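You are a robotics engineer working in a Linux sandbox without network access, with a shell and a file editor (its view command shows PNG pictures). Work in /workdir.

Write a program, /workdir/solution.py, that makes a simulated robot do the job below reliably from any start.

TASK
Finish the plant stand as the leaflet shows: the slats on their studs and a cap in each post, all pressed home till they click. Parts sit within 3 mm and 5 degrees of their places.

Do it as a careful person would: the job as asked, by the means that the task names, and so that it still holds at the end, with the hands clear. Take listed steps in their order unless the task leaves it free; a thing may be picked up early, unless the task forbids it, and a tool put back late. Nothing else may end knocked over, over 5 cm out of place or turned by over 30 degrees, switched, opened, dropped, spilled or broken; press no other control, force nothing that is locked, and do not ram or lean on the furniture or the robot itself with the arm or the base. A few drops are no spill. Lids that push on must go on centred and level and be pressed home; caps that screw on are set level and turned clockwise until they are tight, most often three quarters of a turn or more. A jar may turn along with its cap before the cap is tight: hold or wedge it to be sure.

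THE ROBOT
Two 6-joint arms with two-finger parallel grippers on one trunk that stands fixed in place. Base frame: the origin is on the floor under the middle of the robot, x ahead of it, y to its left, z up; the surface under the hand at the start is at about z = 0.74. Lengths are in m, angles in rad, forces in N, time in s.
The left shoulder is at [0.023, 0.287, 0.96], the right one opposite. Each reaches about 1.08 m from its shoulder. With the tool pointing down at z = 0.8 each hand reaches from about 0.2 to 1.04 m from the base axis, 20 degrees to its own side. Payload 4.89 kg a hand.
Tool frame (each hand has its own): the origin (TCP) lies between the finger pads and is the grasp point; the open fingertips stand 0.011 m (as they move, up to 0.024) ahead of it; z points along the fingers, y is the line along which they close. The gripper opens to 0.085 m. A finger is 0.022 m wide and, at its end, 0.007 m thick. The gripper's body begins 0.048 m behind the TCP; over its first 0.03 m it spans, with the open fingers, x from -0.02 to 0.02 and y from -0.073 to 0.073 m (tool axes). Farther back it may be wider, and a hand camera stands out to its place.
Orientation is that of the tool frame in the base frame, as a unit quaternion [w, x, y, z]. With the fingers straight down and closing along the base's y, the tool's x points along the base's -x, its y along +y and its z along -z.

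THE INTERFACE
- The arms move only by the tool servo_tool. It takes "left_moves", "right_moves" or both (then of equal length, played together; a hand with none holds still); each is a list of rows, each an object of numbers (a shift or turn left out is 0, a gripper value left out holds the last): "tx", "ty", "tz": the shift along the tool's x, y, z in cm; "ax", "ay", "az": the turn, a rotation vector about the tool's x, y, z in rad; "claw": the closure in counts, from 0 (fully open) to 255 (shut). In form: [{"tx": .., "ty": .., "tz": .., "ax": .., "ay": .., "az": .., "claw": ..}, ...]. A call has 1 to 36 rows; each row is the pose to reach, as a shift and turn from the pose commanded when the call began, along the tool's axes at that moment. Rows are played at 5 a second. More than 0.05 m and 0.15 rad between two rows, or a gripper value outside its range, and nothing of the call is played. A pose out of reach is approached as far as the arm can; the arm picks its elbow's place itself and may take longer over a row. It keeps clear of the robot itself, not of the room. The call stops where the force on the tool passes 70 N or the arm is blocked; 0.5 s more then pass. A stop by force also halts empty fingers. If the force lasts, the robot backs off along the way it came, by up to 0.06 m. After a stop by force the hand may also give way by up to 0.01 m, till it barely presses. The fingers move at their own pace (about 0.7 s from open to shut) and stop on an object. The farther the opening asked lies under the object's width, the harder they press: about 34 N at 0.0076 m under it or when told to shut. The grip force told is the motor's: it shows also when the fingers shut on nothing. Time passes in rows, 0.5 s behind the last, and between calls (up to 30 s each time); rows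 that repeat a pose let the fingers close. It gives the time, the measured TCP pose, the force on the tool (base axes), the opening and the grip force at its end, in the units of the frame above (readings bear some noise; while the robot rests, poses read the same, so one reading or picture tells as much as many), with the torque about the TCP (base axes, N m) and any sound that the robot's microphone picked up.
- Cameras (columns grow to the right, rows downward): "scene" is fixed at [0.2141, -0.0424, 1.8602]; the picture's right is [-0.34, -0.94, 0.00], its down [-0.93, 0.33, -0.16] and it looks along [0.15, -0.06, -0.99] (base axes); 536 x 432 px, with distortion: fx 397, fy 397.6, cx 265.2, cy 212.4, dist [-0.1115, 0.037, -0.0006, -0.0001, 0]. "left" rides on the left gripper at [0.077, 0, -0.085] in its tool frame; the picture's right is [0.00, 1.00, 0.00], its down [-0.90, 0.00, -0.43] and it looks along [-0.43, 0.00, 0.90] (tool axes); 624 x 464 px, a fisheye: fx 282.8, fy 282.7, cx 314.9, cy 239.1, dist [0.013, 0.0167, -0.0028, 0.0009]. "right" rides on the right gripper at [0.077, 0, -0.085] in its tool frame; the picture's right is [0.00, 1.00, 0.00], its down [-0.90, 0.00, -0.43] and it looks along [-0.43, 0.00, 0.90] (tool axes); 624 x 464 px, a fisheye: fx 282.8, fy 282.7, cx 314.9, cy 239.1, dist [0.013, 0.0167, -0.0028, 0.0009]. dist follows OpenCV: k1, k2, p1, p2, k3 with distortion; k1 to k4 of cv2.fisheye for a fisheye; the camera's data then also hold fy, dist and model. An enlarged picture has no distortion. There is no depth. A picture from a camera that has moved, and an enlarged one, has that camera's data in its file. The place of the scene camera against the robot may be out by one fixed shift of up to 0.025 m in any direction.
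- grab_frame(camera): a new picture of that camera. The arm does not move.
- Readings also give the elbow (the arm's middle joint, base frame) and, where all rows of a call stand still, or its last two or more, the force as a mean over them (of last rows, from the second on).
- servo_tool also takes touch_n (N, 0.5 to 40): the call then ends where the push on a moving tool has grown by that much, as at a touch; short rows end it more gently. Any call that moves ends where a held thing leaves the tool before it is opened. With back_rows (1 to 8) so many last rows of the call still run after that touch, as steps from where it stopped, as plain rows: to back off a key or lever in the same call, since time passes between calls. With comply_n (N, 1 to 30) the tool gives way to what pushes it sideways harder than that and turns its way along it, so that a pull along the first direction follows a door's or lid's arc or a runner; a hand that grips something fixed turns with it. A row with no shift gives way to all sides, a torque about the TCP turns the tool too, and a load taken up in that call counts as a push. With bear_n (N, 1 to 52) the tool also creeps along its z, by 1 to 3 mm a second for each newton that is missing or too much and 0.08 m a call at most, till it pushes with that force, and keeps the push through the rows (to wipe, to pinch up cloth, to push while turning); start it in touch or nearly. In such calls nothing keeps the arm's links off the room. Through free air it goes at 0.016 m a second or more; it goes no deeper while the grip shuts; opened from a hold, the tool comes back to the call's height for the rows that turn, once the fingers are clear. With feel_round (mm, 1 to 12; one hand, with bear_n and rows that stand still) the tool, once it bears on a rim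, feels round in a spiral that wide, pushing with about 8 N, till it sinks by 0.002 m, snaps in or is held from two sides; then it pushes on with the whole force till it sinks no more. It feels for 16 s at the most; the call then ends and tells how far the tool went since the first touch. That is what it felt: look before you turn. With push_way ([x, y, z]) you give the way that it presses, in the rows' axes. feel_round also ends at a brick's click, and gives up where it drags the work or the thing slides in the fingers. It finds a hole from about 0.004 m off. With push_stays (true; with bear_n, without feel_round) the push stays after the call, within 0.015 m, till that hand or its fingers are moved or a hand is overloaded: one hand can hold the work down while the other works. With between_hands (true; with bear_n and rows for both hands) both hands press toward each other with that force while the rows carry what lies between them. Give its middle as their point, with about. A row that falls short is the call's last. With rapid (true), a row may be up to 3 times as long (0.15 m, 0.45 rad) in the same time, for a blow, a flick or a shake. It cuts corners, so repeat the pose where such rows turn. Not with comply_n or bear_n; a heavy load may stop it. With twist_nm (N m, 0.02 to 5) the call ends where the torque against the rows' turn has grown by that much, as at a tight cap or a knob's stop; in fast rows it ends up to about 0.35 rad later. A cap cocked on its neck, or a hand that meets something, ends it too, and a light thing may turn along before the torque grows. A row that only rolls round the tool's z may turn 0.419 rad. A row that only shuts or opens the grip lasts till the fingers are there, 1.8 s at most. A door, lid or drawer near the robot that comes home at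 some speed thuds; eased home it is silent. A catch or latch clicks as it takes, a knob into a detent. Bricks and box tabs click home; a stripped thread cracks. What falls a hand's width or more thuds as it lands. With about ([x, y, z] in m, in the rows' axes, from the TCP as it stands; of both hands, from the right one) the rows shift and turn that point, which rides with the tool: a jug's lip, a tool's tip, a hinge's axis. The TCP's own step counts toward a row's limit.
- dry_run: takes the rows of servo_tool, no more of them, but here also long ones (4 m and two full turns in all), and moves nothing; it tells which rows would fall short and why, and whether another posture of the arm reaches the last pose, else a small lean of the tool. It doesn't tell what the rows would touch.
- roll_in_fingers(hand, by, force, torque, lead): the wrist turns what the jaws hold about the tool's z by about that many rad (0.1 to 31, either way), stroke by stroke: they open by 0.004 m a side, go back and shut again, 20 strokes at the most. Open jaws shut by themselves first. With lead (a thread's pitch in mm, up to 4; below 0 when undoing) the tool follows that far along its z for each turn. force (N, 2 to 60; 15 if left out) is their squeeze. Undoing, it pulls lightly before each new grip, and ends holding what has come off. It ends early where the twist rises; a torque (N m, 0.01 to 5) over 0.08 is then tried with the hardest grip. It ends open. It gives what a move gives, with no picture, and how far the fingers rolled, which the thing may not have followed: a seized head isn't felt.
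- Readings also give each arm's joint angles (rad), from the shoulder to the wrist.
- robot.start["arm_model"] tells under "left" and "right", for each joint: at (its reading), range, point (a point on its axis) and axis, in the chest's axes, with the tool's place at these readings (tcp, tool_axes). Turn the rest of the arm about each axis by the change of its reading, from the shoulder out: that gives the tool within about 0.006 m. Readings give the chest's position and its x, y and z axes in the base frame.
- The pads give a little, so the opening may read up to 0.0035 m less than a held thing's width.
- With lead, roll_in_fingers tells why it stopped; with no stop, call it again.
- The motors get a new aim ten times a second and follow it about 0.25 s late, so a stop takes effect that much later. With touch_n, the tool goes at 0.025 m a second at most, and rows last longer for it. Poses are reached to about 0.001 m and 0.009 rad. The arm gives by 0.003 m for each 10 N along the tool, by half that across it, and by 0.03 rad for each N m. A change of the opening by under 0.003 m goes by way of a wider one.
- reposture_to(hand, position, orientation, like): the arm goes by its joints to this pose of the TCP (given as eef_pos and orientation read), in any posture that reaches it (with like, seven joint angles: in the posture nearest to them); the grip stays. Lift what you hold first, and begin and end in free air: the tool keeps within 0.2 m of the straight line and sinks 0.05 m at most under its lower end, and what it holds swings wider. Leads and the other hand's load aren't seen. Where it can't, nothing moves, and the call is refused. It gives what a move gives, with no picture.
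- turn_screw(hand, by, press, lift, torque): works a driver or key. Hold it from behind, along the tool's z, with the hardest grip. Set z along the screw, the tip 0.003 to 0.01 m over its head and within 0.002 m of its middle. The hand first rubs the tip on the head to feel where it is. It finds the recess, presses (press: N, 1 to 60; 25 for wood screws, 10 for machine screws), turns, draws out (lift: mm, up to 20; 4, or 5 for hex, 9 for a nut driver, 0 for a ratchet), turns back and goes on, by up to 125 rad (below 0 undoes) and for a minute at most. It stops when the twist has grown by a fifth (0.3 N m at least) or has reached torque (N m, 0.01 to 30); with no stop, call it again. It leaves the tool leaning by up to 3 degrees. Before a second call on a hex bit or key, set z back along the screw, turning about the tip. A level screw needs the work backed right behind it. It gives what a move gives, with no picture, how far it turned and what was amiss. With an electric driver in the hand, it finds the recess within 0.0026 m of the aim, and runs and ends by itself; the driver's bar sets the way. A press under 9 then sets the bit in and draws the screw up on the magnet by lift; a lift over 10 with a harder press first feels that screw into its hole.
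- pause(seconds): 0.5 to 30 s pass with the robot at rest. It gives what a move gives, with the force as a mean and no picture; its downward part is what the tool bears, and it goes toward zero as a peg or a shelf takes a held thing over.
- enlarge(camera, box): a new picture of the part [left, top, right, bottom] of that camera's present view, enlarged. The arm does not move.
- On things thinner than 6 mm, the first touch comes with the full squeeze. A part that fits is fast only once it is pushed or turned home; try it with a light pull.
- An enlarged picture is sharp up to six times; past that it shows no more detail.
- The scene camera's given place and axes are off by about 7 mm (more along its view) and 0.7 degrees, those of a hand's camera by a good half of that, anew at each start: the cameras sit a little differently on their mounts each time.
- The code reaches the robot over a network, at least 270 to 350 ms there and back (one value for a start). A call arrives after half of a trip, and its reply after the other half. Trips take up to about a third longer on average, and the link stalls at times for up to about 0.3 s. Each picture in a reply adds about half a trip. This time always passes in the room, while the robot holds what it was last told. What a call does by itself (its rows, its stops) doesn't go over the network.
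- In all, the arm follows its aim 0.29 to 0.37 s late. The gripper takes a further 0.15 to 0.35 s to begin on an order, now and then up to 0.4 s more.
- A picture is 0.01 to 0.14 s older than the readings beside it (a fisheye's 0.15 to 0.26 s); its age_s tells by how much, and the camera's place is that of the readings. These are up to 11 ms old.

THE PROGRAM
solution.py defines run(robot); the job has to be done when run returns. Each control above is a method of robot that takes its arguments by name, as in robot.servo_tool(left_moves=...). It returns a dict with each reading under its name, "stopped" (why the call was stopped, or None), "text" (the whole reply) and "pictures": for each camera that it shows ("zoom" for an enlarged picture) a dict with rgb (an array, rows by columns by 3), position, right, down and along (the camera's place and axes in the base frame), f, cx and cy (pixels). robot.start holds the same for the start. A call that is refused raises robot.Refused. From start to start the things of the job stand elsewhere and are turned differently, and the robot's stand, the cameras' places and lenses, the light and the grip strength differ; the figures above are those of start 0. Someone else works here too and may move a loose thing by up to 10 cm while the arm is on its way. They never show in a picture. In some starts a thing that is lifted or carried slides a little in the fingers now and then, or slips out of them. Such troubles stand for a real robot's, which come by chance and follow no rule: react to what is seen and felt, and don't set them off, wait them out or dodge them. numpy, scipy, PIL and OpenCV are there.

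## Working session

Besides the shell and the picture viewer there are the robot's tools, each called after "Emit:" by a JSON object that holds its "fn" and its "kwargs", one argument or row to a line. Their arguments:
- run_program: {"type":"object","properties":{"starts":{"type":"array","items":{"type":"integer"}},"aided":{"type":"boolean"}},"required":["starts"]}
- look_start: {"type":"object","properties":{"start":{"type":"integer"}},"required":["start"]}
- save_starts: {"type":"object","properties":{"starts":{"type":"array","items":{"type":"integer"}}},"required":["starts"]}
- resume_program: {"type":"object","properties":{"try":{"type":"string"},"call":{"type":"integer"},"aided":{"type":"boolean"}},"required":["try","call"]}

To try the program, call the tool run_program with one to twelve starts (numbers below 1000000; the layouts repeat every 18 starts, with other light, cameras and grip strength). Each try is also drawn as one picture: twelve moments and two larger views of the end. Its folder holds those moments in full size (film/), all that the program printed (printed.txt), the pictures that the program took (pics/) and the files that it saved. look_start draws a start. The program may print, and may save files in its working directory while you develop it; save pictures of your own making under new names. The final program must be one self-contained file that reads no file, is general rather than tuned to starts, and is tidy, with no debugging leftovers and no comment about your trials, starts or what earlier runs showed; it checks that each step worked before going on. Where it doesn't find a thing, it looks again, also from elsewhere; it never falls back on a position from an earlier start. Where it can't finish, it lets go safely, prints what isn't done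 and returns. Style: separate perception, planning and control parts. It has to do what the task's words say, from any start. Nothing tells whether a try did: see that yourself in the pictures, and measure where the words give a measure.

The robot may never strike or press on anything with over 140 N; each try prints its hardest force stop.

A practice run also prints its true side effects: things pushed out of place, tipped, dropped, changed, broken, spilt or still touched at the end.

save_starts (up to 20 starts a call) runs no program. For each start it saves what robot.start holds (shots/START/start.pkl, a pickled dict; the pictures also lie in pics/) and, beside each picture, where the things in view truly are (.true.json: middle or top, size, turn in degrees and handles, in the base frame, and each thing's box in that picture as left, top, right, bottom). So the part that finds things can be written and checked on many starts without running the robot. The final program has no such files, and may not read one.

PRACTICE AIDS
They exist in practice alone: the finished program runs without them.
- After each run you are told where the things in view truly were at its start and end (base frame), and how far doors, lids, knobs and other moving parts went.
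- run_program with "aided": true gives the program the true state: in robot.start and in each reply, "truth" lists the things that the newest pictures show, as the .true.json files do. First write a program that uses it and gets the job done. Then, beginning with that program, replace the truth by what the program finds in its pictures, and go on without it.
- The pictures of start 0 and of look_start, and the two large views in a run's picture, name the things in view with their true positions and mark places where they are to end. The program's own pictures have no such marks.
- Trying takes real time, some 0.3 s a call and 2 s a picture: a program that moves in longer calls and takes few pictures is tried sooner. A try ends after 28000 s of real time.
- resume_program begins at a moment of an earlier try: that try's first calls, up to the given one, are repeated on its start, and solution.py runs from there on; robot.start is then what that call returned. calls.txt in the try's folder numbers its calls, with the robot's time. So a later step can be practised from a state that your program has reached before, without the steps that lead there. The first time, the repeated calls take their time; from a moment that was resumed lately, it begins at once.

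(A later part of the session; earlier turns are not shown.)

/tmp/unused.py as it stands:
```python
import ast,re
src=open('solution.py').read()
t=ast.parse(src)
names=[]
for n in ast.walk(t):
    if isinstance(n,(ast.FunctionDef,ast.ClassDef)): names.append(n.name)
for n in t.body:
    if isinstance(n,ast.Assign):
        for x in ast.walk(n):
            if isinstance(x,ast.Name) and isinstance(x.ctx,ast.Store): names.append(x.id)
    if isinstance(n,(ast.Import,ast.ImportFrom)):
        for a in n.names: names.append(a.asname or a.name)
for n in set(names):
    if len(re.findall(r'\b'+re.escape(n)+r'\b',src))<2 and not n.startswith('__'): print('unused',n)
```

View /workdir/runs/039_start222/film.png

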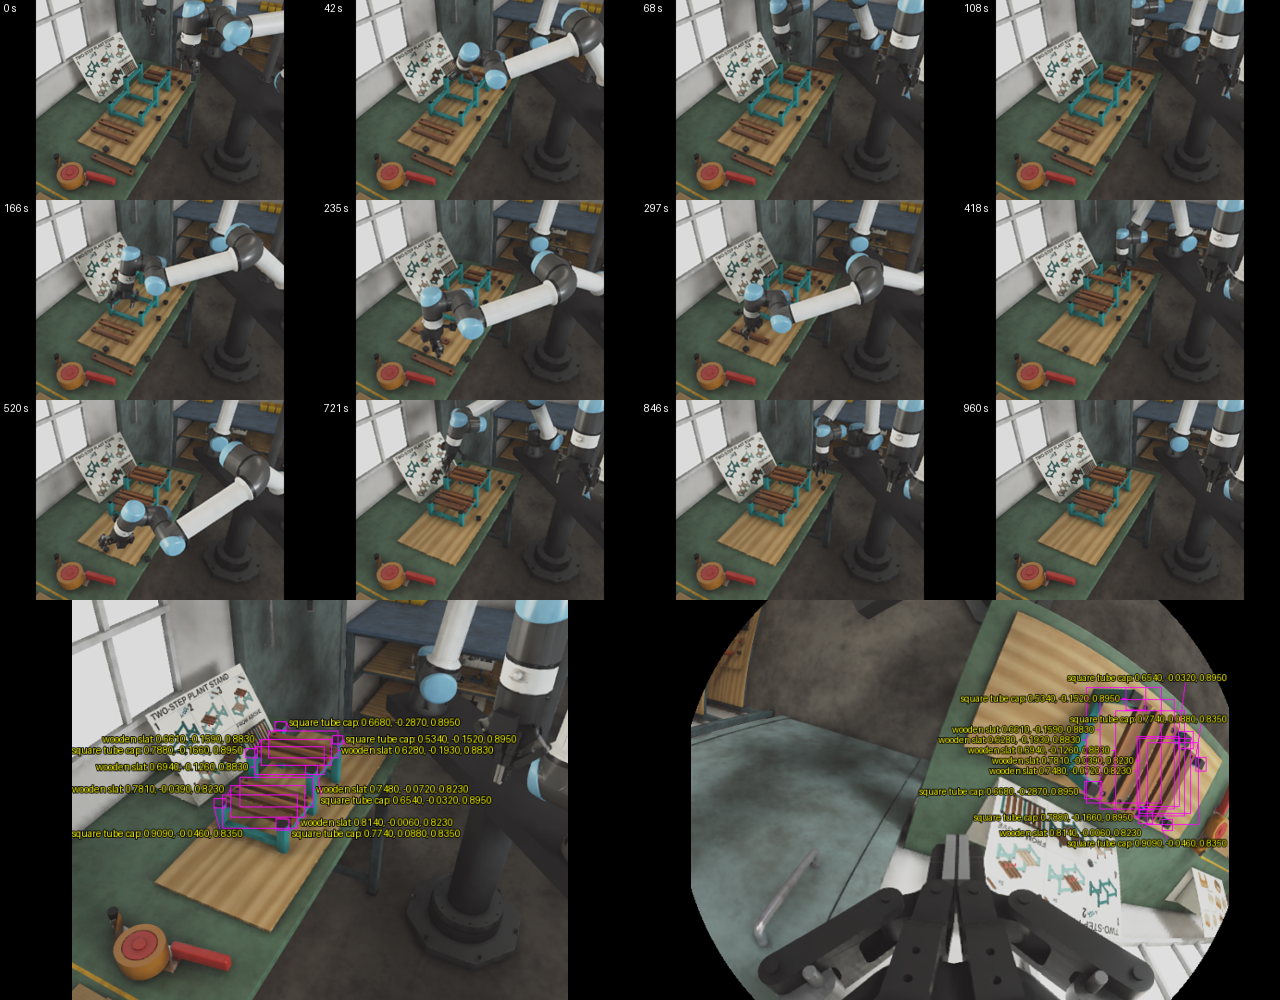

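Emit:
{"fn": "run_program", "kwargs": {
  "starts": [91,92,93,95,97]
}}

```text
start 91: the program ran to its end; ended at 915 s after 385 calls; force stops 0; side effects: none; picture: runs/040_start91/film.png
truly, at the start (base frame, m): wooden slat middle [0.852, 0.214, 0.757], turned 94.0 degrees; wooden slat middle [0.84, 0.3, 0.757], turned -90.0 degrees; wooden slat middle [0.73, 0.365, 0.757], turned -94.0 degrees; wooden slat middle [0.84, -0.255, 0.757], turned -90.0 degrees; wooden slat middle [0.84, -0.32, 0.757], turned -90.0 degrees; wooden slat middle [0.864, -0.448, 0.747], turned -87.0 degrees; square tube cap middle [0.644, -0.011, 0.761], turned 131.0 degrees; square tube cap middle [0.804, 0.44, 0.751], turned -47.0 degrees; square tube cap middle [0.627, 0.432, 0.751], turned 162.0 degrees; square tube cap middle [0.682, -0.089, 0.761], turned -24.0 degrees; square tube cap middle [0.613, -0.309, 0.751], turned 14.0 degrees; square tube cap middle [0.705, -0.436, 0.751], turned 31.0 degrees
truly, at the end (base frame, m): wooden slat middle [0.83, 0.028, 0.823], turned 90.0 degrees; wooden slat middle [0.83, 0.075, 0.823], turned -90.0 degrees; wooden slat middle [0.83, 0.122, 0.823], turned -90.0 degrees; wooden slat middle [0.83, -0.048, 0.883], turned -90.0 degrees; wooden slat middle [0.83, -0.095, 0.883], turned -90.0 degrees; wooden slat middle [0.83, -0.142, 0.883], turned -90.0 degrees; square tube cap middle [0.735, -0.01, 0.895], turned 90.0 degrees; square tube cap middle [0.925, 0.16, 0.835], turned -90.0 degrees; square tube cap middle [0.735, 0.16, 0.835], turned -180.0 degrees; square tube cap middle [0.925, -0.01, 0.895], turned 0.0 degrees; square tube cap middle [0.735, -0.18, 0.895], turned 0.0 degrees; square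 tube cap middle [0.925, -0.18, 0.895], turned 90.0 degrees
truly, parts that move: fittings carton back wall turns from 90 (shut) to 0 (open) degrees: 178 at the start, 178 to 178 on the way, 178 at the end; fittings carton right bottom flap turns from 90 (shut) to 0 (open) degrees: -0 at the start, -0 to -0 on the way, -0 at the end; fittings carton right wall turns from 90 (shut) to 0 (open) degrees: 2 at the start, 2 to 2 on the way, 2 at the end; fittings carton right top flap turns from 90 (shut) to 0 (open) degrees: -0 at the start, -0 to -0 on the way, -0 at the end; fittings carton back top flap turns from 90 (shut) to 0 (open) degrees: 0 at the start, 0 to 0 on the way, 0 at the end
All slats and caps have clicked home.

start 92: the program ran to its end; ended at 1081 s after 451 calls; force stops 0; side effects: none; picture: runs/040_start92/film.png
truly, at the start (base frame, m): wooden slat middle [0.54, 0.235, 0.757], turned -90.0 degrees; wooden slat middle [0.59, 0.3, 0.757], turned -96.0 degrees; wooden slat middle [0.54, 0.365, 0.757], turned -90.0 degrees; wooden slat middle [0.54, -0.255, 0.757], turned -90.0 degrees; wooden slat middle [0.54, -0.32, 0.757], turned -90.0 degrees; wooden slat middle [0.54, -0.385, 0.757], turned -90.0 degrees; square tube cap middle [0.574, 0.433, 0.751], turned 89.0 degrees; square tube cap middle [0.352, 0.319, 0.761], turned -70.0 degrees; square tube cap middle [0.371, 0.428, 0.752], turned 9.0 degrees; square tube cap middle [0.31, -0.122, 0.752], turned 92.0 degrees; square tube cap middle [0.57, -0.459, 0.751], turned -107.0 degrees; square tube cap middle [0.621, -0.435, 0.751], turned -151.0 degrees; stand frame middle [0.53, -0.01, 0.823], turned -90.0 degrees; stand parts board middle [0.505, -0.01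, 0.745], turned -90.0 degrees; stand leaflet middle [0.826, -0.05, 0.873], turned -81.0 degrees; red tape gun middle [0.514, 0.564, 0.769], turned 10.0 degrees
truly, at the end (base frame, m): wooden slat middle [0.53, 0.028, 0.823], turned -90.0 degrees; wooden slat middle [0.53, 0.075, 0.823], turned -90.0 degrees; wooden slat middle [0.53, 0.122, 0.823], turned -90.0 degrees; wooden slat middle [0.53, -0.048, 0.883], turned -90.0 degrees; wooden slat middle [0.53, -0.095, 0.883], turned -90.0 degrees; wooden slat middle [0.53, -0.142, 0.883], turned -90.0 degrees; square tube cap middle [0.625, 0.16, 0.835], turned 90.0 degrees; square tube cap middle [0.625, -0.01, 0.895], turned -90.0 degrees; square tube cap middle [0.435, 0.16, 0.835], turned -180.0 degrees; square tube cap middle [0.435, -0.01, 0.895], turned -90.0 degrees; square tube cap middle [0.435, -0.18, 0.895], turned -90.0 degrees; square tube cap middle [0.625, -0.18, 0.895], turned -90.0 degrees; red tape gun middle [0.514, 0.564, 0.769], turned 10.0 degrees
truly, parts that move: fittings carton back top flap turns from 90 (shut) to 0 (open) degrees: 0 at the start, 0 to 0 on the way, 0 at the end; fittings carton back wall turns from 90 (shut) to 0 (open) degrees: 178 at the start, 178 to 178 on the way, 178 at the end; fittings carton right wall turns from 90 (shut) to 0 (open) degrees: 2 at the start, 2 to 2 on the way, 2 at the end
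All slats and caps have clicked home.

start 93: the program ran to its end; ended at 1111 s after 446 calls; force stops 0; side effects: none; picture: runs/040_start93/film.png
truly, at the start (base frame, m): wooden slat middle [0.64, 0.335, 0.757], turned -90.0 degrees; wooden slat middle [0.64, 0.4, 0.757], turned -90.0 degrees; wooden slat middle [0.69, 0.52, 0.754], turned -76.0 degrees; wooden slat middle [0.64, -0.155, 0.757], turned -90.0 degrees; wooden slat middle [0.64, -0.22, 0.757], turned -90.0 degrees; wooden slat middle [0.64, -0.285, 0.757], turned -90.0 degrees; square tube cap middle [0.411, -0.008, 0.752], turned 72.0 degrees; square tube cap middle [0.546, 0.488, 0.761], turned -76.0 degrees; square tube cap middle [0.467, 0.204, 0.761], turned 132.0 degrees; square tube cap middle [0.706, -0.346, 0.751], turned 175.0 degrees; square tube cap middle [0.504, -0.223, 0.761], turned -90.0 degrees; square tube cap middle [0.418, -0.322, 0.752], turned 6.0 degrees; stand frame middle [0.63, 0.09, 0.823], turned -90.0 degrees; stand parts board middle [0.605, 0.09, 0.745], turned -90.0 degrees
truly, at the end (base frame, m): wooden slat middle [0.63, 0.128, 0.823], turned -90.0 degrees; wooden slat middle [0.63, 0.175, 0.823], turned -90.0 degrees; wooden slat middle [0.63, 0.222, 0.823], turned -90.0 degrees; wooden slat middle [0.63, 0.052, 0.883], turned -90.0 degrees; wooden slat middle [0.63, 0.005, 0.883], turned -90.0 degrees; wooden slat middle [0.63, -0.042, 0.883], turned -90.0 degrees; square tube cap middle [0.535, 0.09, 0.895], turned -90.0 degrees; square tube cap middle [0.725, 0.26, 0.835], turned -90.0 degrees; square tube cap middle [0.535, 0.26, 0.835], turned -180.0 degrees; square tube cap middle [0.725, -0.08, 0.895], turned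 180.0 degrees; square tube cap middle [0.725, 0.09, 0.895], turned -90.0 degrees; square tube cap middle [0.535, -0.08, 0.895], turned -180.0 degrees
truly, parts that move: fittings carton right bottom flap turns from 90 (shut) to 0 (open) degrees: -0 at the start, -0 to -0 on the way, -0 at the end; fittings carton right wall turns from 90 (shut) to 0 (open) degrees: 2 at the start, 2 to 2 on the way, 2 at the end; fittings carton back bottom flap turns from 90 (shut) to 0 (open) degrees: 0 at the start, 0 to 0 on the way, 0 at the end; fittings carton right top flap turns from 90 (shut) to 0 (open) degrees: -0 at the start, -0 to -0 on the way, -0 at the end; fittings carton back top flap turns from 90 (shut) to 0 (open) degrees: 0 at the start, 0 to 0 on the way, 0 at the end; fittings carton back wall turns from 90 (shut) to 0 (open) degrees: 178 at the start, 178 to 178 on the way, 178 at the end
All slats and caps have clicked home.

start 95: the program ran to its end; ended at 1284 s after 527 calls; force stops 0; side effects: none; picture: runs/040_start95/film.png
truly, at the start (base frame, m): wooden slat middle [0.49, 0.235, 0.757], turned -90.0 degrees; wooden slat middle [0.49, 0.3, 0.757], turned -90.0 degrees; wooden slat middle [0.49, 0.365, 0.757], turned -90.0 degrees; wooden slat middle [0.49, -0.255, 0.757], turned -90.0 degrees; wooden slat middle [0.481, -0.36, 0.757], turned -75.0 degrees; wooden slat middle [0.471, -0.439, 0.747], turned 89.0 degrees; square tube cap middle [0.299, 0.11, 0.761], turned -76.0 degrees; square tube cap middle [0.326, 0.056, 0.761], turned -178.0 degrees; square tube cap middle [0.353, 0.23, 0.761], turned -118.0 degrees; square tube cap middle [0.266, -0.173, 0.752], turned 98.0 degrees; square tube cap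 middle [0.287, -0.47, 0.751], turned 74.0 degrees; square tube cap middle [0.261, -0.263, 0.752], turned -163.0 degrees; red tape gun middle [0.464, 0.564, 0.769], turned 10.0 degrees; stand frame middle [0.48, -0.01, 0.823], turned -90.0 degrees; stand leaflet middle [0.774, -0.037, 0.873], turned -97.0 degrees
truly, at the end (base frame, m): wooden slat middle [0.479, 0.028, 0.823], turned -90.0 degrees; wooden slat middle [0.479, 0.075, 0.823], turned -90.0 degrees; wooden slat middle [0.479, 0.122, 0.823], turned -90.0 degrees; wooden slat middle [0.48, -0.048, 0.883], turned -90.0 degrees; wooden slat middle [0.48, -0.095, 0.883], turned -90.0 degrees; wooden slat middle [0.48, -0.142, 0.883], turned 90.0 degrees; square tube cap middle [0.384, 0.16, 0.835], turned -90.0 degrees; square tube cap middle [0.574, -0.01, 0.895], turned -180.0 degrees; square tube cap middle [0.574, 0.16, 0.835], turned -89.0 degrees; square tube cap middle [0.384, -0.01, 0.895], turned -180.0 degrees; square tube cap middle [0.575, -0.18, 0.895], turned 90.0 degrees; square tube cap middle [0.385, -0.18, 0.895], turned 90.0 degrees; red tape gun middle [0.464, 0.564, 0.769], turned 10.0 degrees
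truly, parts that move: fittings carton right wall turns from 90 (shut) to 0 (open) degrees: 2 at the start, 2 to 2 on the way, 2 at the end
All slats and caps have clicked home.

start 97: the program ran to its end; ended at 1298 s after 507 calls; force stops 0; side effects: none; picture: runs/040_start97/film.png
truly, at the start (base frame, m): wooden slat middle [0.482, 0.342, 0.757], turned -91.0 degrees; wooden slat middle [0.349, 0.484, 0.747], turned -98.0 degrees; wooden slat middle [0.44, 0.415, 0.757], turned -90.0 degrees; wooden slat middle [0.44, -0.205, 0.757], turned -90.0 degrees; wooden slat middle [0.44, -0.27, 0.757], turned -90.0 degrees; wooden slat middle [0.44, -0.335, 0.757], turned -90.0 degrees; square tube cap middle [0.212, 0.141, 0.752], turned 93.0 degrees; square tube cap middle [0.217, 0.407, 0.752], turned -69.0 degrees; square tube cap middle [0.326, 0.253, 0.761], turned 30.0 degrees; square tube cap middle [0.258, 0.049, 0.761], turned 166.0 degrees; square tube cap middle [0.47, -0.395, 0.751], turned 90.0 degrees; square tube cap middle [0.532, -0.391, 0.752], turned 29.0 degrees; stand frame middle [0.43, 0.04, 0.823], turned -90.0 degrees; red tape gun middle [0.414, 0.614, 0.769], turned 10.0 degrees; stand leaflet middle [0.722, 0.09, 0.873], turned -96.0 degrees
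truly, at the end (base frame, m): wooden slat middle [0.43, 0.078, 0.823], turned -90.0 degrees; wooden slat middle [0.43, 0.172, 0.823], turned -90.0 degrees; wooden slat middle [0.43, 0.125, 0.823], turned -90.0 degrees; wooden slat middle [0.43, 0.002, 0.883], turned -90.0 degrees; wooden slat middle [0.43, -0.045, 0.883], turned -90.0 degrees; wooden slat middle [0.43, -0.092, 0.883], turned -90.0 degrees; square tube cap middle [0.335, 0.21, 0.835], turned 90.0 degrees; square tube cap middle [0.335, -0.13, 0.895], turned -90.0 degrees; square tube cap middle [0.525, 0.21, 0.835], turned 0.0 degrees; square tube cap middle [0.525, 0.04, 0.895], turned 180.0 degrees; square tube cap middle [0.335, 0.04, 0.895], turned -180.0 degrees; square tube cap middle [0.525, -0.13, 0.895], turned 180.0 degrees
truly, parts that move: fittings carton right wall turns from 90 (shut) to 0 (open) degrees: 2 at the start, 2 to 2 on the way, 2 at the end; fittings carton back wall turns from 90 (shut) to 0 (open) degrees: 178 at the start, 178 to 178 on the way, 178 at the end; fittings carton back top flap turns from 90 (shut) to 0 (open) degrees: 0 at the start, 0 to 0 on the way, 0 at the end; fittings carton back bottom flap turns from 90 (shut) to 0 (open) degrees: 0 at the start, 0 to 0 on the way, 0 at the end; fittings carton right bottom flap turns from 90 (shut) to 0 (open) degrees: -0 at the start, -0 to -0 on the way, -0 at the end; fittings carton right top flap turns from 90 (shut) to 0 (open) degrees: -0 at the start, -0 to -0 on the way, -0 at the end
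cap 4: the fingers met something on their way to the cap
All slats and caps have clicked home.
```

```bash
cd /workdir; python3 /tmp/unused.py; awk 'length>120' solution.py | wc -l; sed -n 1,32p solution.py; echo ...; grep -n "#" solution.py | grep -v "# ====\|# -----" | cut -c1-150; echo; grep -n "print(" solution.py | cut -c1-150; grep -n -i "truth\|pickle\|open(\|debug\|todo\|trial\|start [0-9]" solution.py; tail -75 solution.py
```

```text
unused run
0
"""Finish the two-step plant stand: three slats on the low step, three on the high step, then six caps.

The file has five parts: shapes (geometry and the measures of the kit), perception (pictures to poses),
planning (reach, clearance, viewpoints, grasps), control (the two hands) and the job that ties them together.
Lengths are in metres and angles in radians; a pose is a 4 x 4 matrix in the base frame.
"""
import contextlib
import copy
import functools
import itertools
import math
from dataclasses import dataclass

import cv2
import numpy as np
from scipy import ndimage
from scipy.optimize import least_squares, linear_sum_assignment
from scipy.spatial.transform import Rotation

# =====================================================================================================
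# Shapes
# =====================================================================================================

X, Y, Z = np.eye(3)
CORNER_SIGNS = np.array(list(itertools.product((-1.0, 1.0), repeat=3)))


def make_pose(rotation=None, position=(0.0, 0.0, 0.0)):
    pose = np.eye(4)
    if rotation is not None:
        pose[:3, :3] = rotation
    pose[:3, 3] = position
...
21:# Shapes
203:    rounding: tuple      # radius of each box's edges
204:    symmetry: int        # alike after 1/symmetry of a turn about z
205:    engagement: float    # how far it travels from first entering to home
206:    let_go_at: float     # how far short of home the fingers leave it, to stay clear of its neighbours
227:    agreement: float = 0.0     # how well the latest pictures bore the pose out
266:CLUTTER = ((-0.25, 0.055), (0.2, 0.28))     # from which x on other things on the bench may be how tall
408:# Perception
411:MAP_SCALE = 128     # colour maps are kept as 16-bit multiples of one over this
412:BLACK_LEVEL = 22    # what a camera reads without light; it washes out the colours in deep shade
804:    agreement: float = 0.0     # share of the expected edges that are where the pose puts them
807:    stray: float = 1.0         # how far off those edges are on average, as a share of what is tolerated
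1113:# Planning
1128:BERTHS = np.array([0.01, 0.028, 0.028, 0.008, 0])     # extra room for the elbow, the forearm and the wrist's links
1172:    roll: float       # the last joint's angle
1173:    strain: float     # 0 at ease, 1 at the limit for plans; what lies beyond is kept for corrections
1174:    joints: tuple     # shoulder, elbow, first wrist joint, wrist centre
1175:    axes: tuple       # toward the upper arm's side, along the middle wrist joint, along the tool
1246:    tool: np.ndarray     # the tool's pose in the part's axes
1249:    shallow: bool        # so little of the pads bears that they are to go as deep as they can
1285:    way_out: np.ndarray     # the shift that takes the part clear of where it lay
1297:    from_behind: bool     # or else the fingertips bear on its top and draw it along
1305:    grip: np.ndarray     # the tool's pose in the stand's axes
1667:# Control
1700:    grip: np.ndarray     # the tool's pose in the part's axes
1830:# The job

544:def footprint(boxes, half, cell):
600:            inside, beside = (footprint(bars.grown(by).at(turn(Z, yaw)), 0.22, cell) for by in (-0.002, 0.03))
628:    hole, mouth, rim = (footprint(Boxes([(0, 0, 0)], [(half, half, 0)]), 0.014, cell)
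864:    shapes = [footprint(SLAT.shape.at(turn(Z, yaw)), 0.125, sheet.cell) for yaw in yaws]
1850:        print(setback)
2308:                print(f"{seat.name}: {setback}")
2324:        print("\n".join(lines) or "All slats and caps have clicked home.")
2326:            print("The stand is not back in its place.")
2334:        print(f"The job stops: {setback}")
        scene = self.scene
        at_hand = any(part.agreement > 0 and part.failures < 3 for part in scene.loose_parts(seat.kind))
        if not at_hand and scene.missing(seat.kind) > 0 and seat.kind not in self.not_found:
            self.search(seat.kind)
        for part in [] if seat.filled else parts_for(scene, seat)[:1]:
            part.failures += 1
            if not self.inspect(part):
                return
            planners = [self.planner(hand, without=part) for hand in self.hands.values()]
            plan = plan_transfer(planners, part, seat)
            if plan is None:
                return self.make_room(planners, part, seat)
            hand = self.hands[plan.side]
            self.pick(hand, plan)
            if plan.seat:
                self.insert(hand, seat, plan.goal)
            else:
                self.put_down(hand, plan.goal)
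                part.failures = -1

    def next_seat(self):
        """The first seat that is not done. After a pop has been heard, all are pressed again once they are clear."""
        scene = self.scene
        if self.link.count("pop") > self.pops and not self.fallen and not any(map(scene.lies_on_stand, scene.parts)):
            self.pops = self.link.count("pop")
            for seat in scene.seats:
                seat.pressed = False
        return next((seat for seat in scene.seats if not seat.pressed), None)

    def finish(self):
        self.get_bearings()
        while seat := self.next_seat():
            if seat.attempts >= ATTEMPTS + 4 * seat.filled:
                raise Setback(f"{seat.name} cannot be done")
            seat.attempts += 1
            try:
                if self.stand_in_doubt:
                    self.settle_doubt()
                self.find_what_fell()
                if seat.filled:
                    self.press(seat)
                    self.put_stand_back()
                else:
                    self.advance(seat)
            except Setback as setback:
                print(f"{seat.name}: {setback}")
                self.recover()

    def withdraw(self):
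        with noting_setbacks():
            self.put_stand_back()
        for hand in self.active, self.other(self.active):
            with noting_setbacks():
                self.park(hand)

    def report(self):
        seats = self.scene.seats if self.scene else leaflet_seats()
        faults = {"Not mounted": [seat for seat in seats if not seat.filled],
                  "Mounted, but not pressed home": [seat for seat in seats if seat.filled and not seat.pressed],
                  "Pressed, but not heard to click": [seat for seat in seats if seat.pressed and not seat.clicked]}
        lines = [f"{fault}: {', '.join(seat.name for seat in which)}" for fault, which in faults.items() if which]
        print("\n".join(lines) or "All slats and caps have clicked home.")
        if self.stand_taken_from is not None:
            print("The stand is not back in its place.")


def run(robot):
    job = Job(robot)
    try:
        job.finish()
    except Setback as setback:
        print(f"The job stops: {setback}")
    if job.scene:
        job.withdraw()
    job.report()
```

View /workdir/runs/040_start97/film.png

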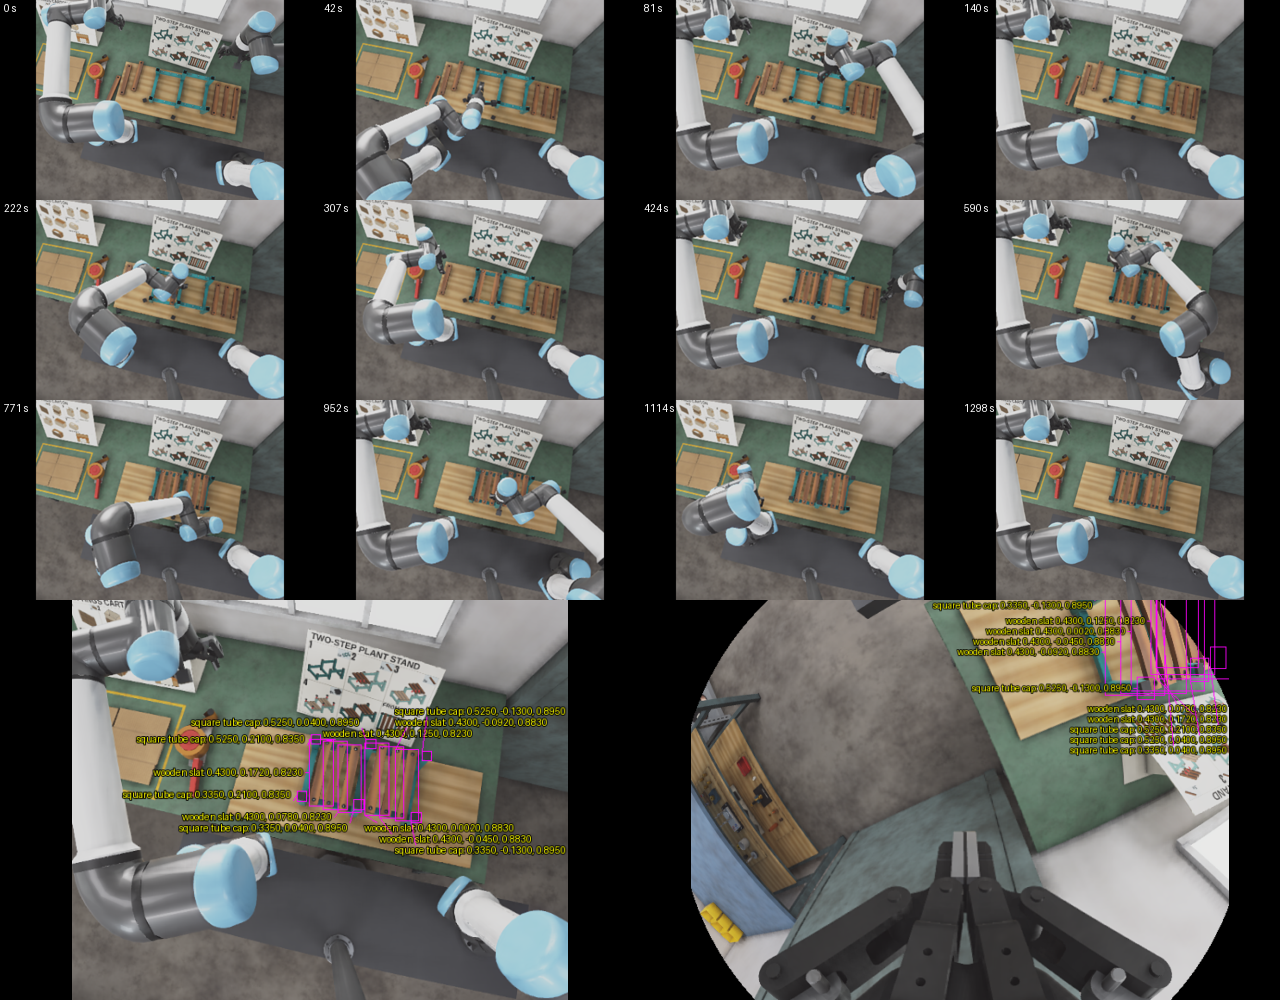

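Emit:
{"fn": "run_program", "kwargs": {
  "starts": [98,100,103,104,105,106]
}}

```text
start 98: the program ran to its end; ended at 1011 s after 416 calls; force stops 0; side effects: none; picture: runs/041_start98/film.png
truly, at the start (base frame, m): wooden slat middle [0.54, 0.235, 0.757], turned -90.0 degrees; wooden slat middle [0.54, 0.3, 0.757], turned -90.0 degrees; wooden slat middle [0.582, 0.422, 0.747], turned -94.0 degrees; wooden slat middle [0.581, -0.254, 0.757], turned 83.0 degrees; wooden slat middle [0.54, -0.32, 0.757], turned -90.0 degrees; wooden slat middle [0.572, -0.388, 0.757], turned -98.0 degrees; square tube cap middle [0.319, 0.194, 0.752], turned 8.0 degrees; square tube cap middle [0.423, 0.442, 0.751], turned -83.0 degrees; square tube cap middle [0.348, 0.371, 0.761], turned -177.0 degrees; square tube cap middle [0.342, -0.024, 0.761], turned 83.0 degrees; square tube cap middle [0.354, -0.322, 0.761], turned 23.0 degrees; square tube cap middle [0.459, -0.464, 0.751], turned -176.0 degrees; stand frame middle [0.53, -0.01, 0.823], turned -90.0 degrees; stand parts board middle [0.505, -0.01, 0.745], turned -90.0 degrees; red tape gun middle [0.514, 0.564, 0.769], turned 10.0 degrees; stand leaflet middle [0.827, -0.008, 0.873], turned -88.0 degrees
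truly, at the end (base frame, m): wooden slat middle [0.53, 0.028, 0.823], turned -90.0 degrees; wooden slat middle [0.53, 0.122, 0.823], turned -90.0 degrees; wooden slat middle [0.53, 0.075, 0.823], turned -90.0 degrees; wooden slat middle [0.53, -0.048, 0.883], turned 90.0 degrees; wooden slat middle [0.53, -0.095, 0.883], turned -90.0 degrees; wooden slat middle [0.53, -0.142, 0.883], turned -90.0 degrees; square tube cap middle [0.435, -0.01, 0.895], turned -180.0 degrees; square tube cap middle [0.625, 0.16, 0.835], turned -90.0 degrees; square tube cap middle [0.435, 0.16, 0.835], turned -180.0 degrees; square tube cap middle [0.625, -0.01, 0.895], turned 90.0 degrees; square tube cap middle [0.435, -0.18, 0.895], turned 0.0 degrees; square tube cap middle [0.625, -0.18, 0.895], turned 180.0 degrees; red tape gun middle [0.514, 0.564, 0.769], turned 10.0 degrees
truly, parts that move: fittings carton right wall turns from 90 (shut) to 0 (open) degrees: 2 at the start, 2 to 2 on the way, 2 at the end; fittings carton back top flap turns from 90 (shut) to 0 (open) degrees: 0 at the start, 0 to 0 on the way, 0 at the end; fittings carton back wall turns from 90 (shut) to 0 (open) degrees: 178 at the start, 178 to 178 on the way, 178 at the end
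All slats and caps have clicked home.

start 100: the program ran to its end; ended at 1296 s after 543 calls; force stops 0; side effects: none; picture: runs/041_start100/film.png
truly, at the start (base frame, m): wooden slat middle [0.54, 0.235, 0.757], turned -90.0 degrees; wooden slat middle [0.54, 0.3, 0.757], turned -90.0 degrees; wooden slat middle [0.54, 0.365, 0.757], turned -90.0 degrees; wooden slat middle [0.518, -0.304, 0.757], turned 88.0 degrees; wooden slat middle [0.384, -0.117, 0.757], turned -174.0 degrees; wooden slat middle [0.54, -0.385, 0.757], turned -90.0 degrees; square tube cap middle [0.517, 0.432, 0.751], turned -88.0 degrees; square tube cap middle [0.352, 0.26, 0.761], turned 119.0 degrees; square tube cap middle [0.394, 0.414, 0.751], turned 23.0 degrees; square tube cap middle [0.455, -0.237, 0.761], turned -151.0 degrees; square tube cap middle [0.602, -0.441, 0.751], turned 2.0 degrees; square tube cap middle [0.364, -0.414, 0.761], turned -80.0 degrees; stand frame middle [0.53, -0.01, 0.823], turned -90.0 degrees; red tape gun middle [0.514, 0.564, 0.769], turned 10.0 degrees; stand parts board middle [0.505, -0.01, 0.745], turned -90.0 degrees
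truly, at the end (base frame, m): wooden slat middle [0.53, 0.028, 0.823], turned -90.0 degrees; wooden slat middle [0.529, 0.075, 0.823], turned -90.0 degrees; wooden slat middle [0.529, 0.122, 0.823], turned -90.0 degrees; wooden slat middle [0.53, -0.095, 0.883], turned 90.0 degrees; wooden slat middle [0.53, -0.048, 0.883], turned -90.0 degrees; wooden slat middle [0.53, -0.142, 0.883], turned -90.0 degrees; square tube cap middle [0.625, -0.01, 0.895], turned 0.0 degrees; square tube cap middle [0.624, 0.16, 0.835], turned 90.0 degrees; square tube cap middle [0.434, 0.16, 0.835], turned 0.0 degrees; square tube cap middle [0.435, -0.01, 0.895], turned 180.0 degrees; square tube cap middle [0.625, -0.18, 0.895], turned 0.0 degrees; square tube cap middle [0.435, -0.18, 0.895], turned 0.0 degrees; red tape gun middle [0.514, 0.564, 0.769], turned 10.0 degrees
truly, parts that move: fittings carton right top flap turns from 90 (shut) to 0 (open) degrees: -0 at the start, -0 to -0 on the way, -0 at the end; fittings carton right wall turns from 90 (shut) to 0 (open) degrees: 2 at the start, 2 to 2 on the way, 2 at the end; fittings carton back top flap turns from 90 (shut) to 0 (open) degrees: 0 at the start, 0 to 0 on the way, 0 at the end; fittings carton right bottom flap turns from 90 (shut) to 0 (open) degrees: -0 at the start, -0 to -0 on the way, -0 at the end; fittings carton back bottom flap turns from 90 (shut) to 0 (open) degrees: 0 at the start, 0 to 0 on the way, 0 at the end
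low slat 3: the slat has left the fingers
low slat 3: the slat is no longer where it was
low slat 3: the slat has left the fingers
high slat 1: the slat has left the fingers
high slat 3: the slat has left the fingers
cap 3: the cap has left the fingers
All slats and caps have clicked home.

start 103: the program ran to its end; ended at 944 s after 399 calls; force stops 0; side effects: none; picture: runs/041_start103/film.png
truly, at the start (base frame, m): wooden slat middle [0.54, 0.235, 0.757], turned -90.0 degrees; wooden slat middle [0.54, 0.3, 0.757], turned -90.0 degrees; wooden slat middle [0.54, 0.365, 0.757], turned -90.0 degrees; wooden slat middle [0.54, -0.255, 0.757], turned -90.0 degrees; wooden slat middle [0.54, -0.32, 0.757], turned -90.0 degrees; wooden slat middle [0.495, -0.429, 0.756], turned 72.0 degrees; square tube cap middle [0.38, 0.274, 0.761], turned 176.0 degrees; square tube cap middle [0.353, 0.076, 0.761], turned 173.0 degrees; square tube cap middle [0.39, 0.169, 0.761], turned -166.0 degrees; square tube cap middle [0.312, -0.109, 0.752], turned -16.0 degrees; square tube cap middle [0.343, -0.284, 0.761], turned -137.0 degrees; square tube cap middle [0.344, -0.411, 0.761], turned 57.0 degrees; stand frame middle [0.53, -0.01, 0.823], turned -90.0 degrees; stand leaflet middle [0.816, -0.099, 0.873], turned -82.0 degrees; stand parts board middle [0.505, -0.01, 0.745], turned -90.0 degrees
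truly, at the end (base frame, m): wooden slat middle [0.53, 0.028, 0.823], turned -90.0 degrees; wooden slat middle [0.53, 0.075, 0.823], turned -90.0 degrees; wooden slat middle [0.53, 0.122, 0.823], turned -90.0 degrees; wooden slat middle [0.53, -0.048, 0.883], turned -90.0 degrees; wooden slat middle [0.53, -0.095, 0.883], turned -90.0 degrees; wooden slat middle [0.53, -0.142, 0.883], turned 90.0 degrees; square tube cap middle [0.435, 0.16, 0.835], turned -180.0 degrees; square tube cap middle [0.625, -0.01, 0.895], turned -180.0 degrees; square tube cap middle [0.625, 0.16, 0.835], turned -179.0 degrees; square tube cap middle [0.435, -0.01, 0.895], turned -180.0 degrees; square tube cap middle [0.625, -0.18, 0.895], turned -90.0 degrees; square tube cap middle [0.435, -0.18, 0.895], turned 90.0 degrees; red tape gun middle [0.514, 0.564, 0.769], turned 10.0 degrees
truly, parts that move: fittings carton back top flap turns from 90 (shut) to 0 (open) degrees: 0 at the start, 0 to 0 on the way, 0 at the end; fittings carton right wall turns from 90 (shut) to 0 (open) degrees: 2 at the start, 2 to 2 on the way, 2 at the end
All slats and caps have clicked home.

start 104: the program ran to its end; ended at 1054 s after 430 calls; force stops 0; side effects: none; picture: runs/041_start104/film.png
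truly, at the start (base frame, m): wooden slat middle [0.616, 0.348, 0.757], turned -91.0 degrees; wooden slat middle [0.54, 0.4, 0.757], turned -90.0 degrees; wooden slat middle [0.54, 0.465, 0.757], turned -90.0 degrees; wooden slat middle [0.54, -0.155, 0.757], turned -90.0 degrees; wooden slat middle [0.54, -0.22, 0.757], turned -90.0 degrees; wooden slat middle [0.54, -0.285, 0.757], turned -90.0 degrees; square tube cap middle [0.383, 0.137, 0.761], turned 27.0 degrees; square tube cap middle [0.387, 0.36, 0.761], turned -78.0 degrees; square tube cap middle [0.512, 0.52, 0.751], turned -19.0 degrees; square tube cap middle [0.394, -0.056, 0.761], turned -106.0 degrees; square tube cap middle [0.365, -0.003, 0.761], turned 85.0 degrees; square tube cap middle [0.402, -0.253, 0.761], turned -17.0 degrees; stand frame middle [0.53, 0.09, 0.823], turned -90.0 degrees; stand leaflet middle [0.832, 0.015, 0.873], turned -83.0 degrees; stand parts board middle [0.505, 0.09, 0.745], turned -90.0 degrees
truly, at the end (base frame, m): wooden slat middle [0.53, 0.128, 0.823], turned -90.0 degrees; wooden slat middle [0.53, 0.222, 0.823], turned -90.0 degrees; wooden slat middle [0.53, 0.175, 0.823], turned -90.0 degrees; wooden slat middle [0.53, 0.052, 0.883], turned -90.0 degrees; wooden slat middle [0.53, 0.005, 0.883], turned -90.0 degrees; wooden slat middle [0.53, -0.042, 0.883], turned -90.0 degrees; square tube cap middle [0.625, 0.09, 0.895], turned 89.0 degrees; square tube cap middle [0.435, 0.26, 0.835], turned -90.0 degrees; square tube cap middle [0.625, 0.26, 0.835], turned -90.0 degrees; square tube cap middle [0.435, -0.08, 0.895], turned -89.0 degrees; square tube cap middle [0.435, 0.09, 0.895], turned 90.0 degrees; square tube cap middle [0.625, -0.08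, 0.895], turned 0.0 degrees
truly, parts that move: fittings carton right wall turns from 90 (shut) to 0 (open) degrees: 2 at the start, 2 to 2 on the way, 2 at the end; fittings carton right bottom flap turns from 90 (shut) to 0 (open) degrees: -0 at the start, -0 to -0 on the way, -0 at the end; fittings carton back wall turns from 90 (shut) to 0 (open) degrees: 178 at the start, 178 to 178 on the way, 178 at the end; fittings carton back top flap turns from 90 (shut) to 0 (open) degrees: 0 at the start, 0 to 0 on the way, 0 at the end
low slat 2: the slat has left the fingers
All slats and caps have clicked home.

start 105: the program ran to its end; ended at 1088 s after 447 calls; force stops 0; side effects: none; picture: runs/041_start105/film.png
truly, at the start (base frame, m): wooden slat middle [0.817, 0.474, 0.747], turned -88.0 degrees; wooden slat middle [0.89, 0.35, 0.757], turned -90.0 degrees; wooden slat middle [0.89, 0.415, 0.757], turned -90.0 degrees; wooden slat middle [0.878, -0.198, 0.757], turned 101.0 degrees; wooden slat middle [0.89, -0.27, 0.757], turned -90.0 degrees; wooden slat middle [0.89, -0.335, 0.757], turned -90.0 degrees; square tube cap middle [0.696, 0.361, 0.761], turned 25.0 degrees; square tube cap middle [0.71, 0.111, 0.761], turned -4.0 degrees; square tube cap middle [0.969, 0.275, 0.761], turned -110.0 degrees; square tube cap middle [0.69, -0.387, 0.751], turned 129.0 degrees; square tube cap middle [0.708, -0.247, 0.761], turned -56.0 degrees; square tube cap middle [0.715, -0.136, 0.761], turned 120.0 degrees
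truly, at the end (base frame, m): wooden slat middle [0.88, 0.172, 0.823], turned -90.0 degrees; wooden slat middle [0.88, 0.078, 0.823], turned -90.0 degrees; wooden slat middle [0.88, 0.125, 0.823], turned -90.0 degrees; wooden slat middle [0.88, 0.002, 0.883], turned 90.0 degrees; wooden slat middle [0.88, -0.045, 0.883], turned -90.0 degrees; wooden slat middle [0.88, -0.092, 0.883], turned -90.0 degrees; square tube cap middle [0.785, 0.21, 0.835], turned 90.0 degrees; square tube cap middle [0.785, 0.04, 0.895], turned 0.0 degrees; square tube cap middle [0.975, 0.21, 0.835], turned -90.0 degrees; square tube cap middle [0.785, -0.13, 0.895], turned 180.0 degrees; square tube cap middle [0.975, -0.13, 0.895], turned -90.0 degrees; square tube cap middle [0.975, 0.04, 0.895], turned 180.0 degrees
truly, parts that move: fittings carton right wall turns from 90 (shut) to 0 (open) degrees: 2 at the start, 2 to 2 on the way, 2 at the end; fittings carton right bottom flap turns from 90 (shut) to 0 (open) degrees: -0 at the start, -0 to -0 on the way, -0 at the end; fittings carton back wall turns from 90 (shut) to 0 (open) degrees: 178 at the start, 178 to 178 on the way, 178 at the end; fittings carton right top flap turns from 90 (shut) to 0 (open) degrees: -0 at the start, -0 to -0 on the way, -0 at the end
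cap 2: the cap has left the fingers
All slats and caps have clicked home.

start 106: the program ran to its end; ended at 1203 s after 498 calls; force stops 0; side effects: none; picture: runs/041_start106/film.png
truly, at the start (base frame, m): wooden slat middle [0.44, 0.235, 0.757], turned -90.0 degrees; wooden slat middle [0.44, 0.3, 0.757], turned -90.0 degrees; wooden slat middle [0.414, 0.397, 0.757], turned -90.0 degrees; wooden slat middle [0.44, -0.255, 0.757], turned -90.0 degrees; wooden slat middle [0.44, -0.32, 0.757], turned -90.0 degrees; wooden slat middle [0.44, -0.385, 0.757], turned -90.0 degrees; square tube cap middle [0.258, 0.154, 0.761], turned -98.0 degrees; square tube cap middle [0.211, 0.039, 0.752], turned 103.0 degrees; square tube cap middle [0.254, 0.36, 0.761], turned 172.0 degrees; square tube cap middle [0.219, 0.072, 0.752], turned -169.0 degrees; square tube cap middle [0.402, -0.443, 0.751], turned 40.0 degrees; square tube cap middle [0.248, -0.26, 0.761], turned -29.0 degrees; stand frame middle [0.43, -0.01, 0.823], turned -90.0 degrees; stand leaflet middle [0.733, -0.007, 0.873], turned -87.0 degrees; stand parts board middle [0.405, -0.01, 0.745], turned -90.0 degrees
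truly, at the end (base frame, m): wooden slat middle [0.43, 0.028, 0.823], turned -90.0 degrees; wooden slat middle [0.43, 0.075, 0.823], turned -90.0 degrees; wooden slat middle [0.43, 0.122, 0.823], turned -90.0 degrees; wooden slat middle [0.43, -0.048, 0.883], turned -90.0 degrees; wooden slat middle [0.43, -0.095, 0.883], turned -90.0 degrees; wooden slat middle [0.43, -0.142, 0.883], turned -90.0 degrees; square tube cap middle [0.335, -0.18, 0.895], turned -90.0 degrees; square tube cap middle [0.525, -0.01, 0.895], turned -1.0 degrees; square tube cap middle [0.335, 0.16, 0.835], turned 180.0 degrees; square tube cap middle [0.525, 0.16, 0.835], turned -90.0 degrees; square tube cap middle [0.525, -0.18, 0.895], turned 90.0 degrees; square tube cap middle [0.335, -0.01, 0.895], turned 0.0 degrees; red tape gun middle [0.414, 0.564, 0.769], turned 10.0 degrees
truly, parts that move: fittings carton right wall turns from 90 (shut) to 0 (open) degrees: 2 at the start, 2 to 2 on the way, 2 at the end; fittings carton right bottom flap turns from 90 (shut) to 0 (open) degrees: -0 at the start, -0 to -0 on the way, -0 at the end; fittings carton back top flap turns from 90 (shut) to 0 (open) degrees: 0 at the start, 0 to 0 on the way, 0 at the end; fittings carton back wall turns from 90 (shut) to 0 (open) degrees: 178 at the start, 178 to 178 on the way, 178 at the end
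cap 1: the cap is no longer where it was
All slats and caps have clicked home.
```

```bash
cd /workdir; for r in runs/035_* runs/039_* runs/040_* runs/041_*; do cmp -s solution.py $r/solution.py || echo differs $r; done; grep -c "has left the fingers" runs/035_*/printed.txt runs/039_*/printed.txt runs/040_*/printed.txt runs/041_*/printed.txt | grep -v ":0"; grep -L "All slats and caps have clicked home" runs/035_*/printed.txt runs/039_*/printed.txt runs/040_*/printed.txt runs/041_*/printed.txt | wc -l
```

```text
runs/035_start89/printed.txt:1
runs/035_start90/printed.txt:1
runs/041_start100/printed.txt:5
runs/041_start104/printed.txt:1
runs/041_start105/printed.txt:1
0
```

View /workdir/runs/041_start100/film.png

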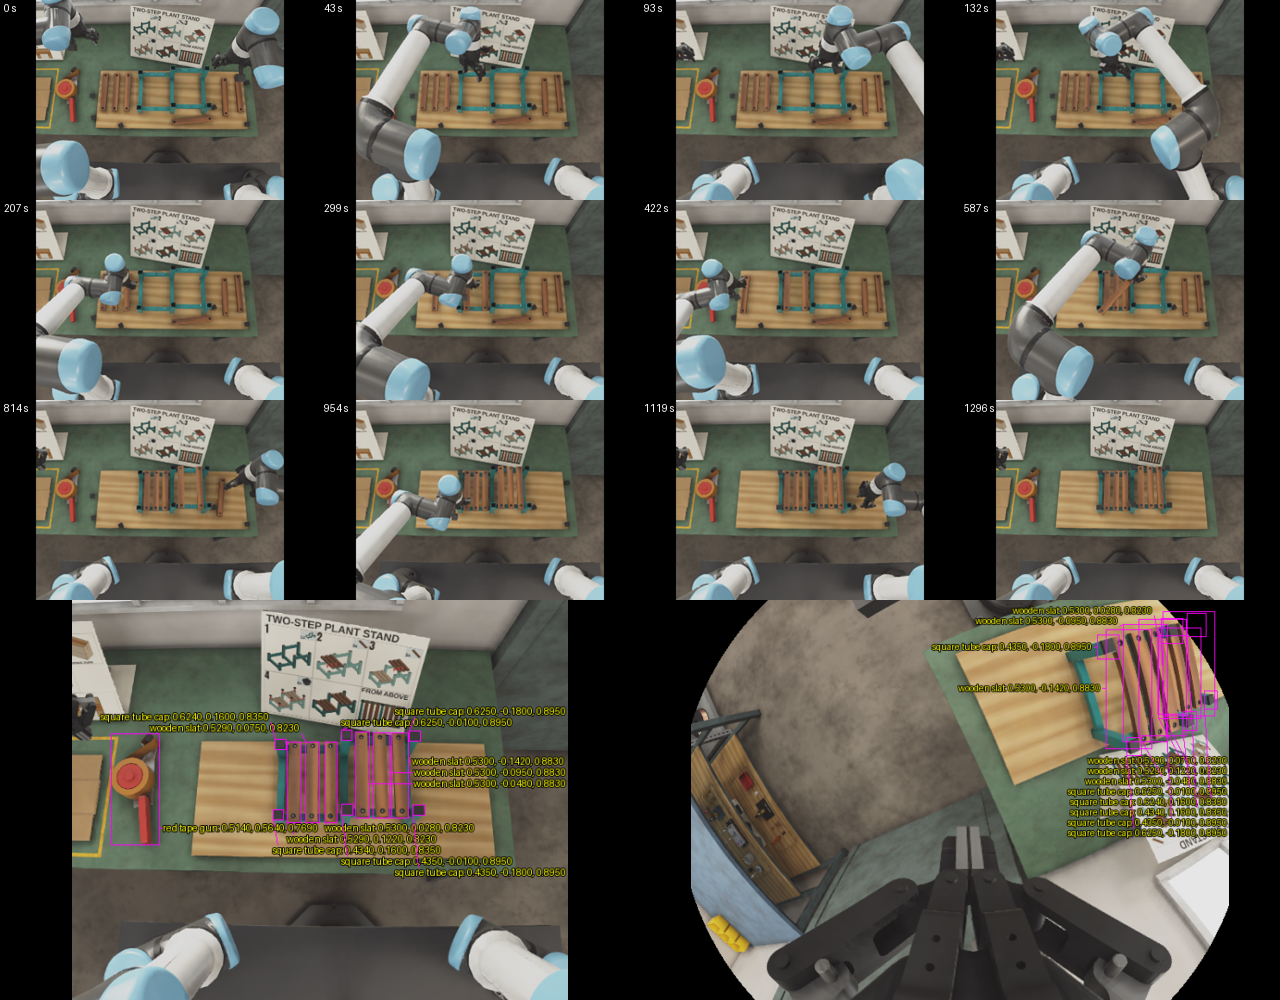

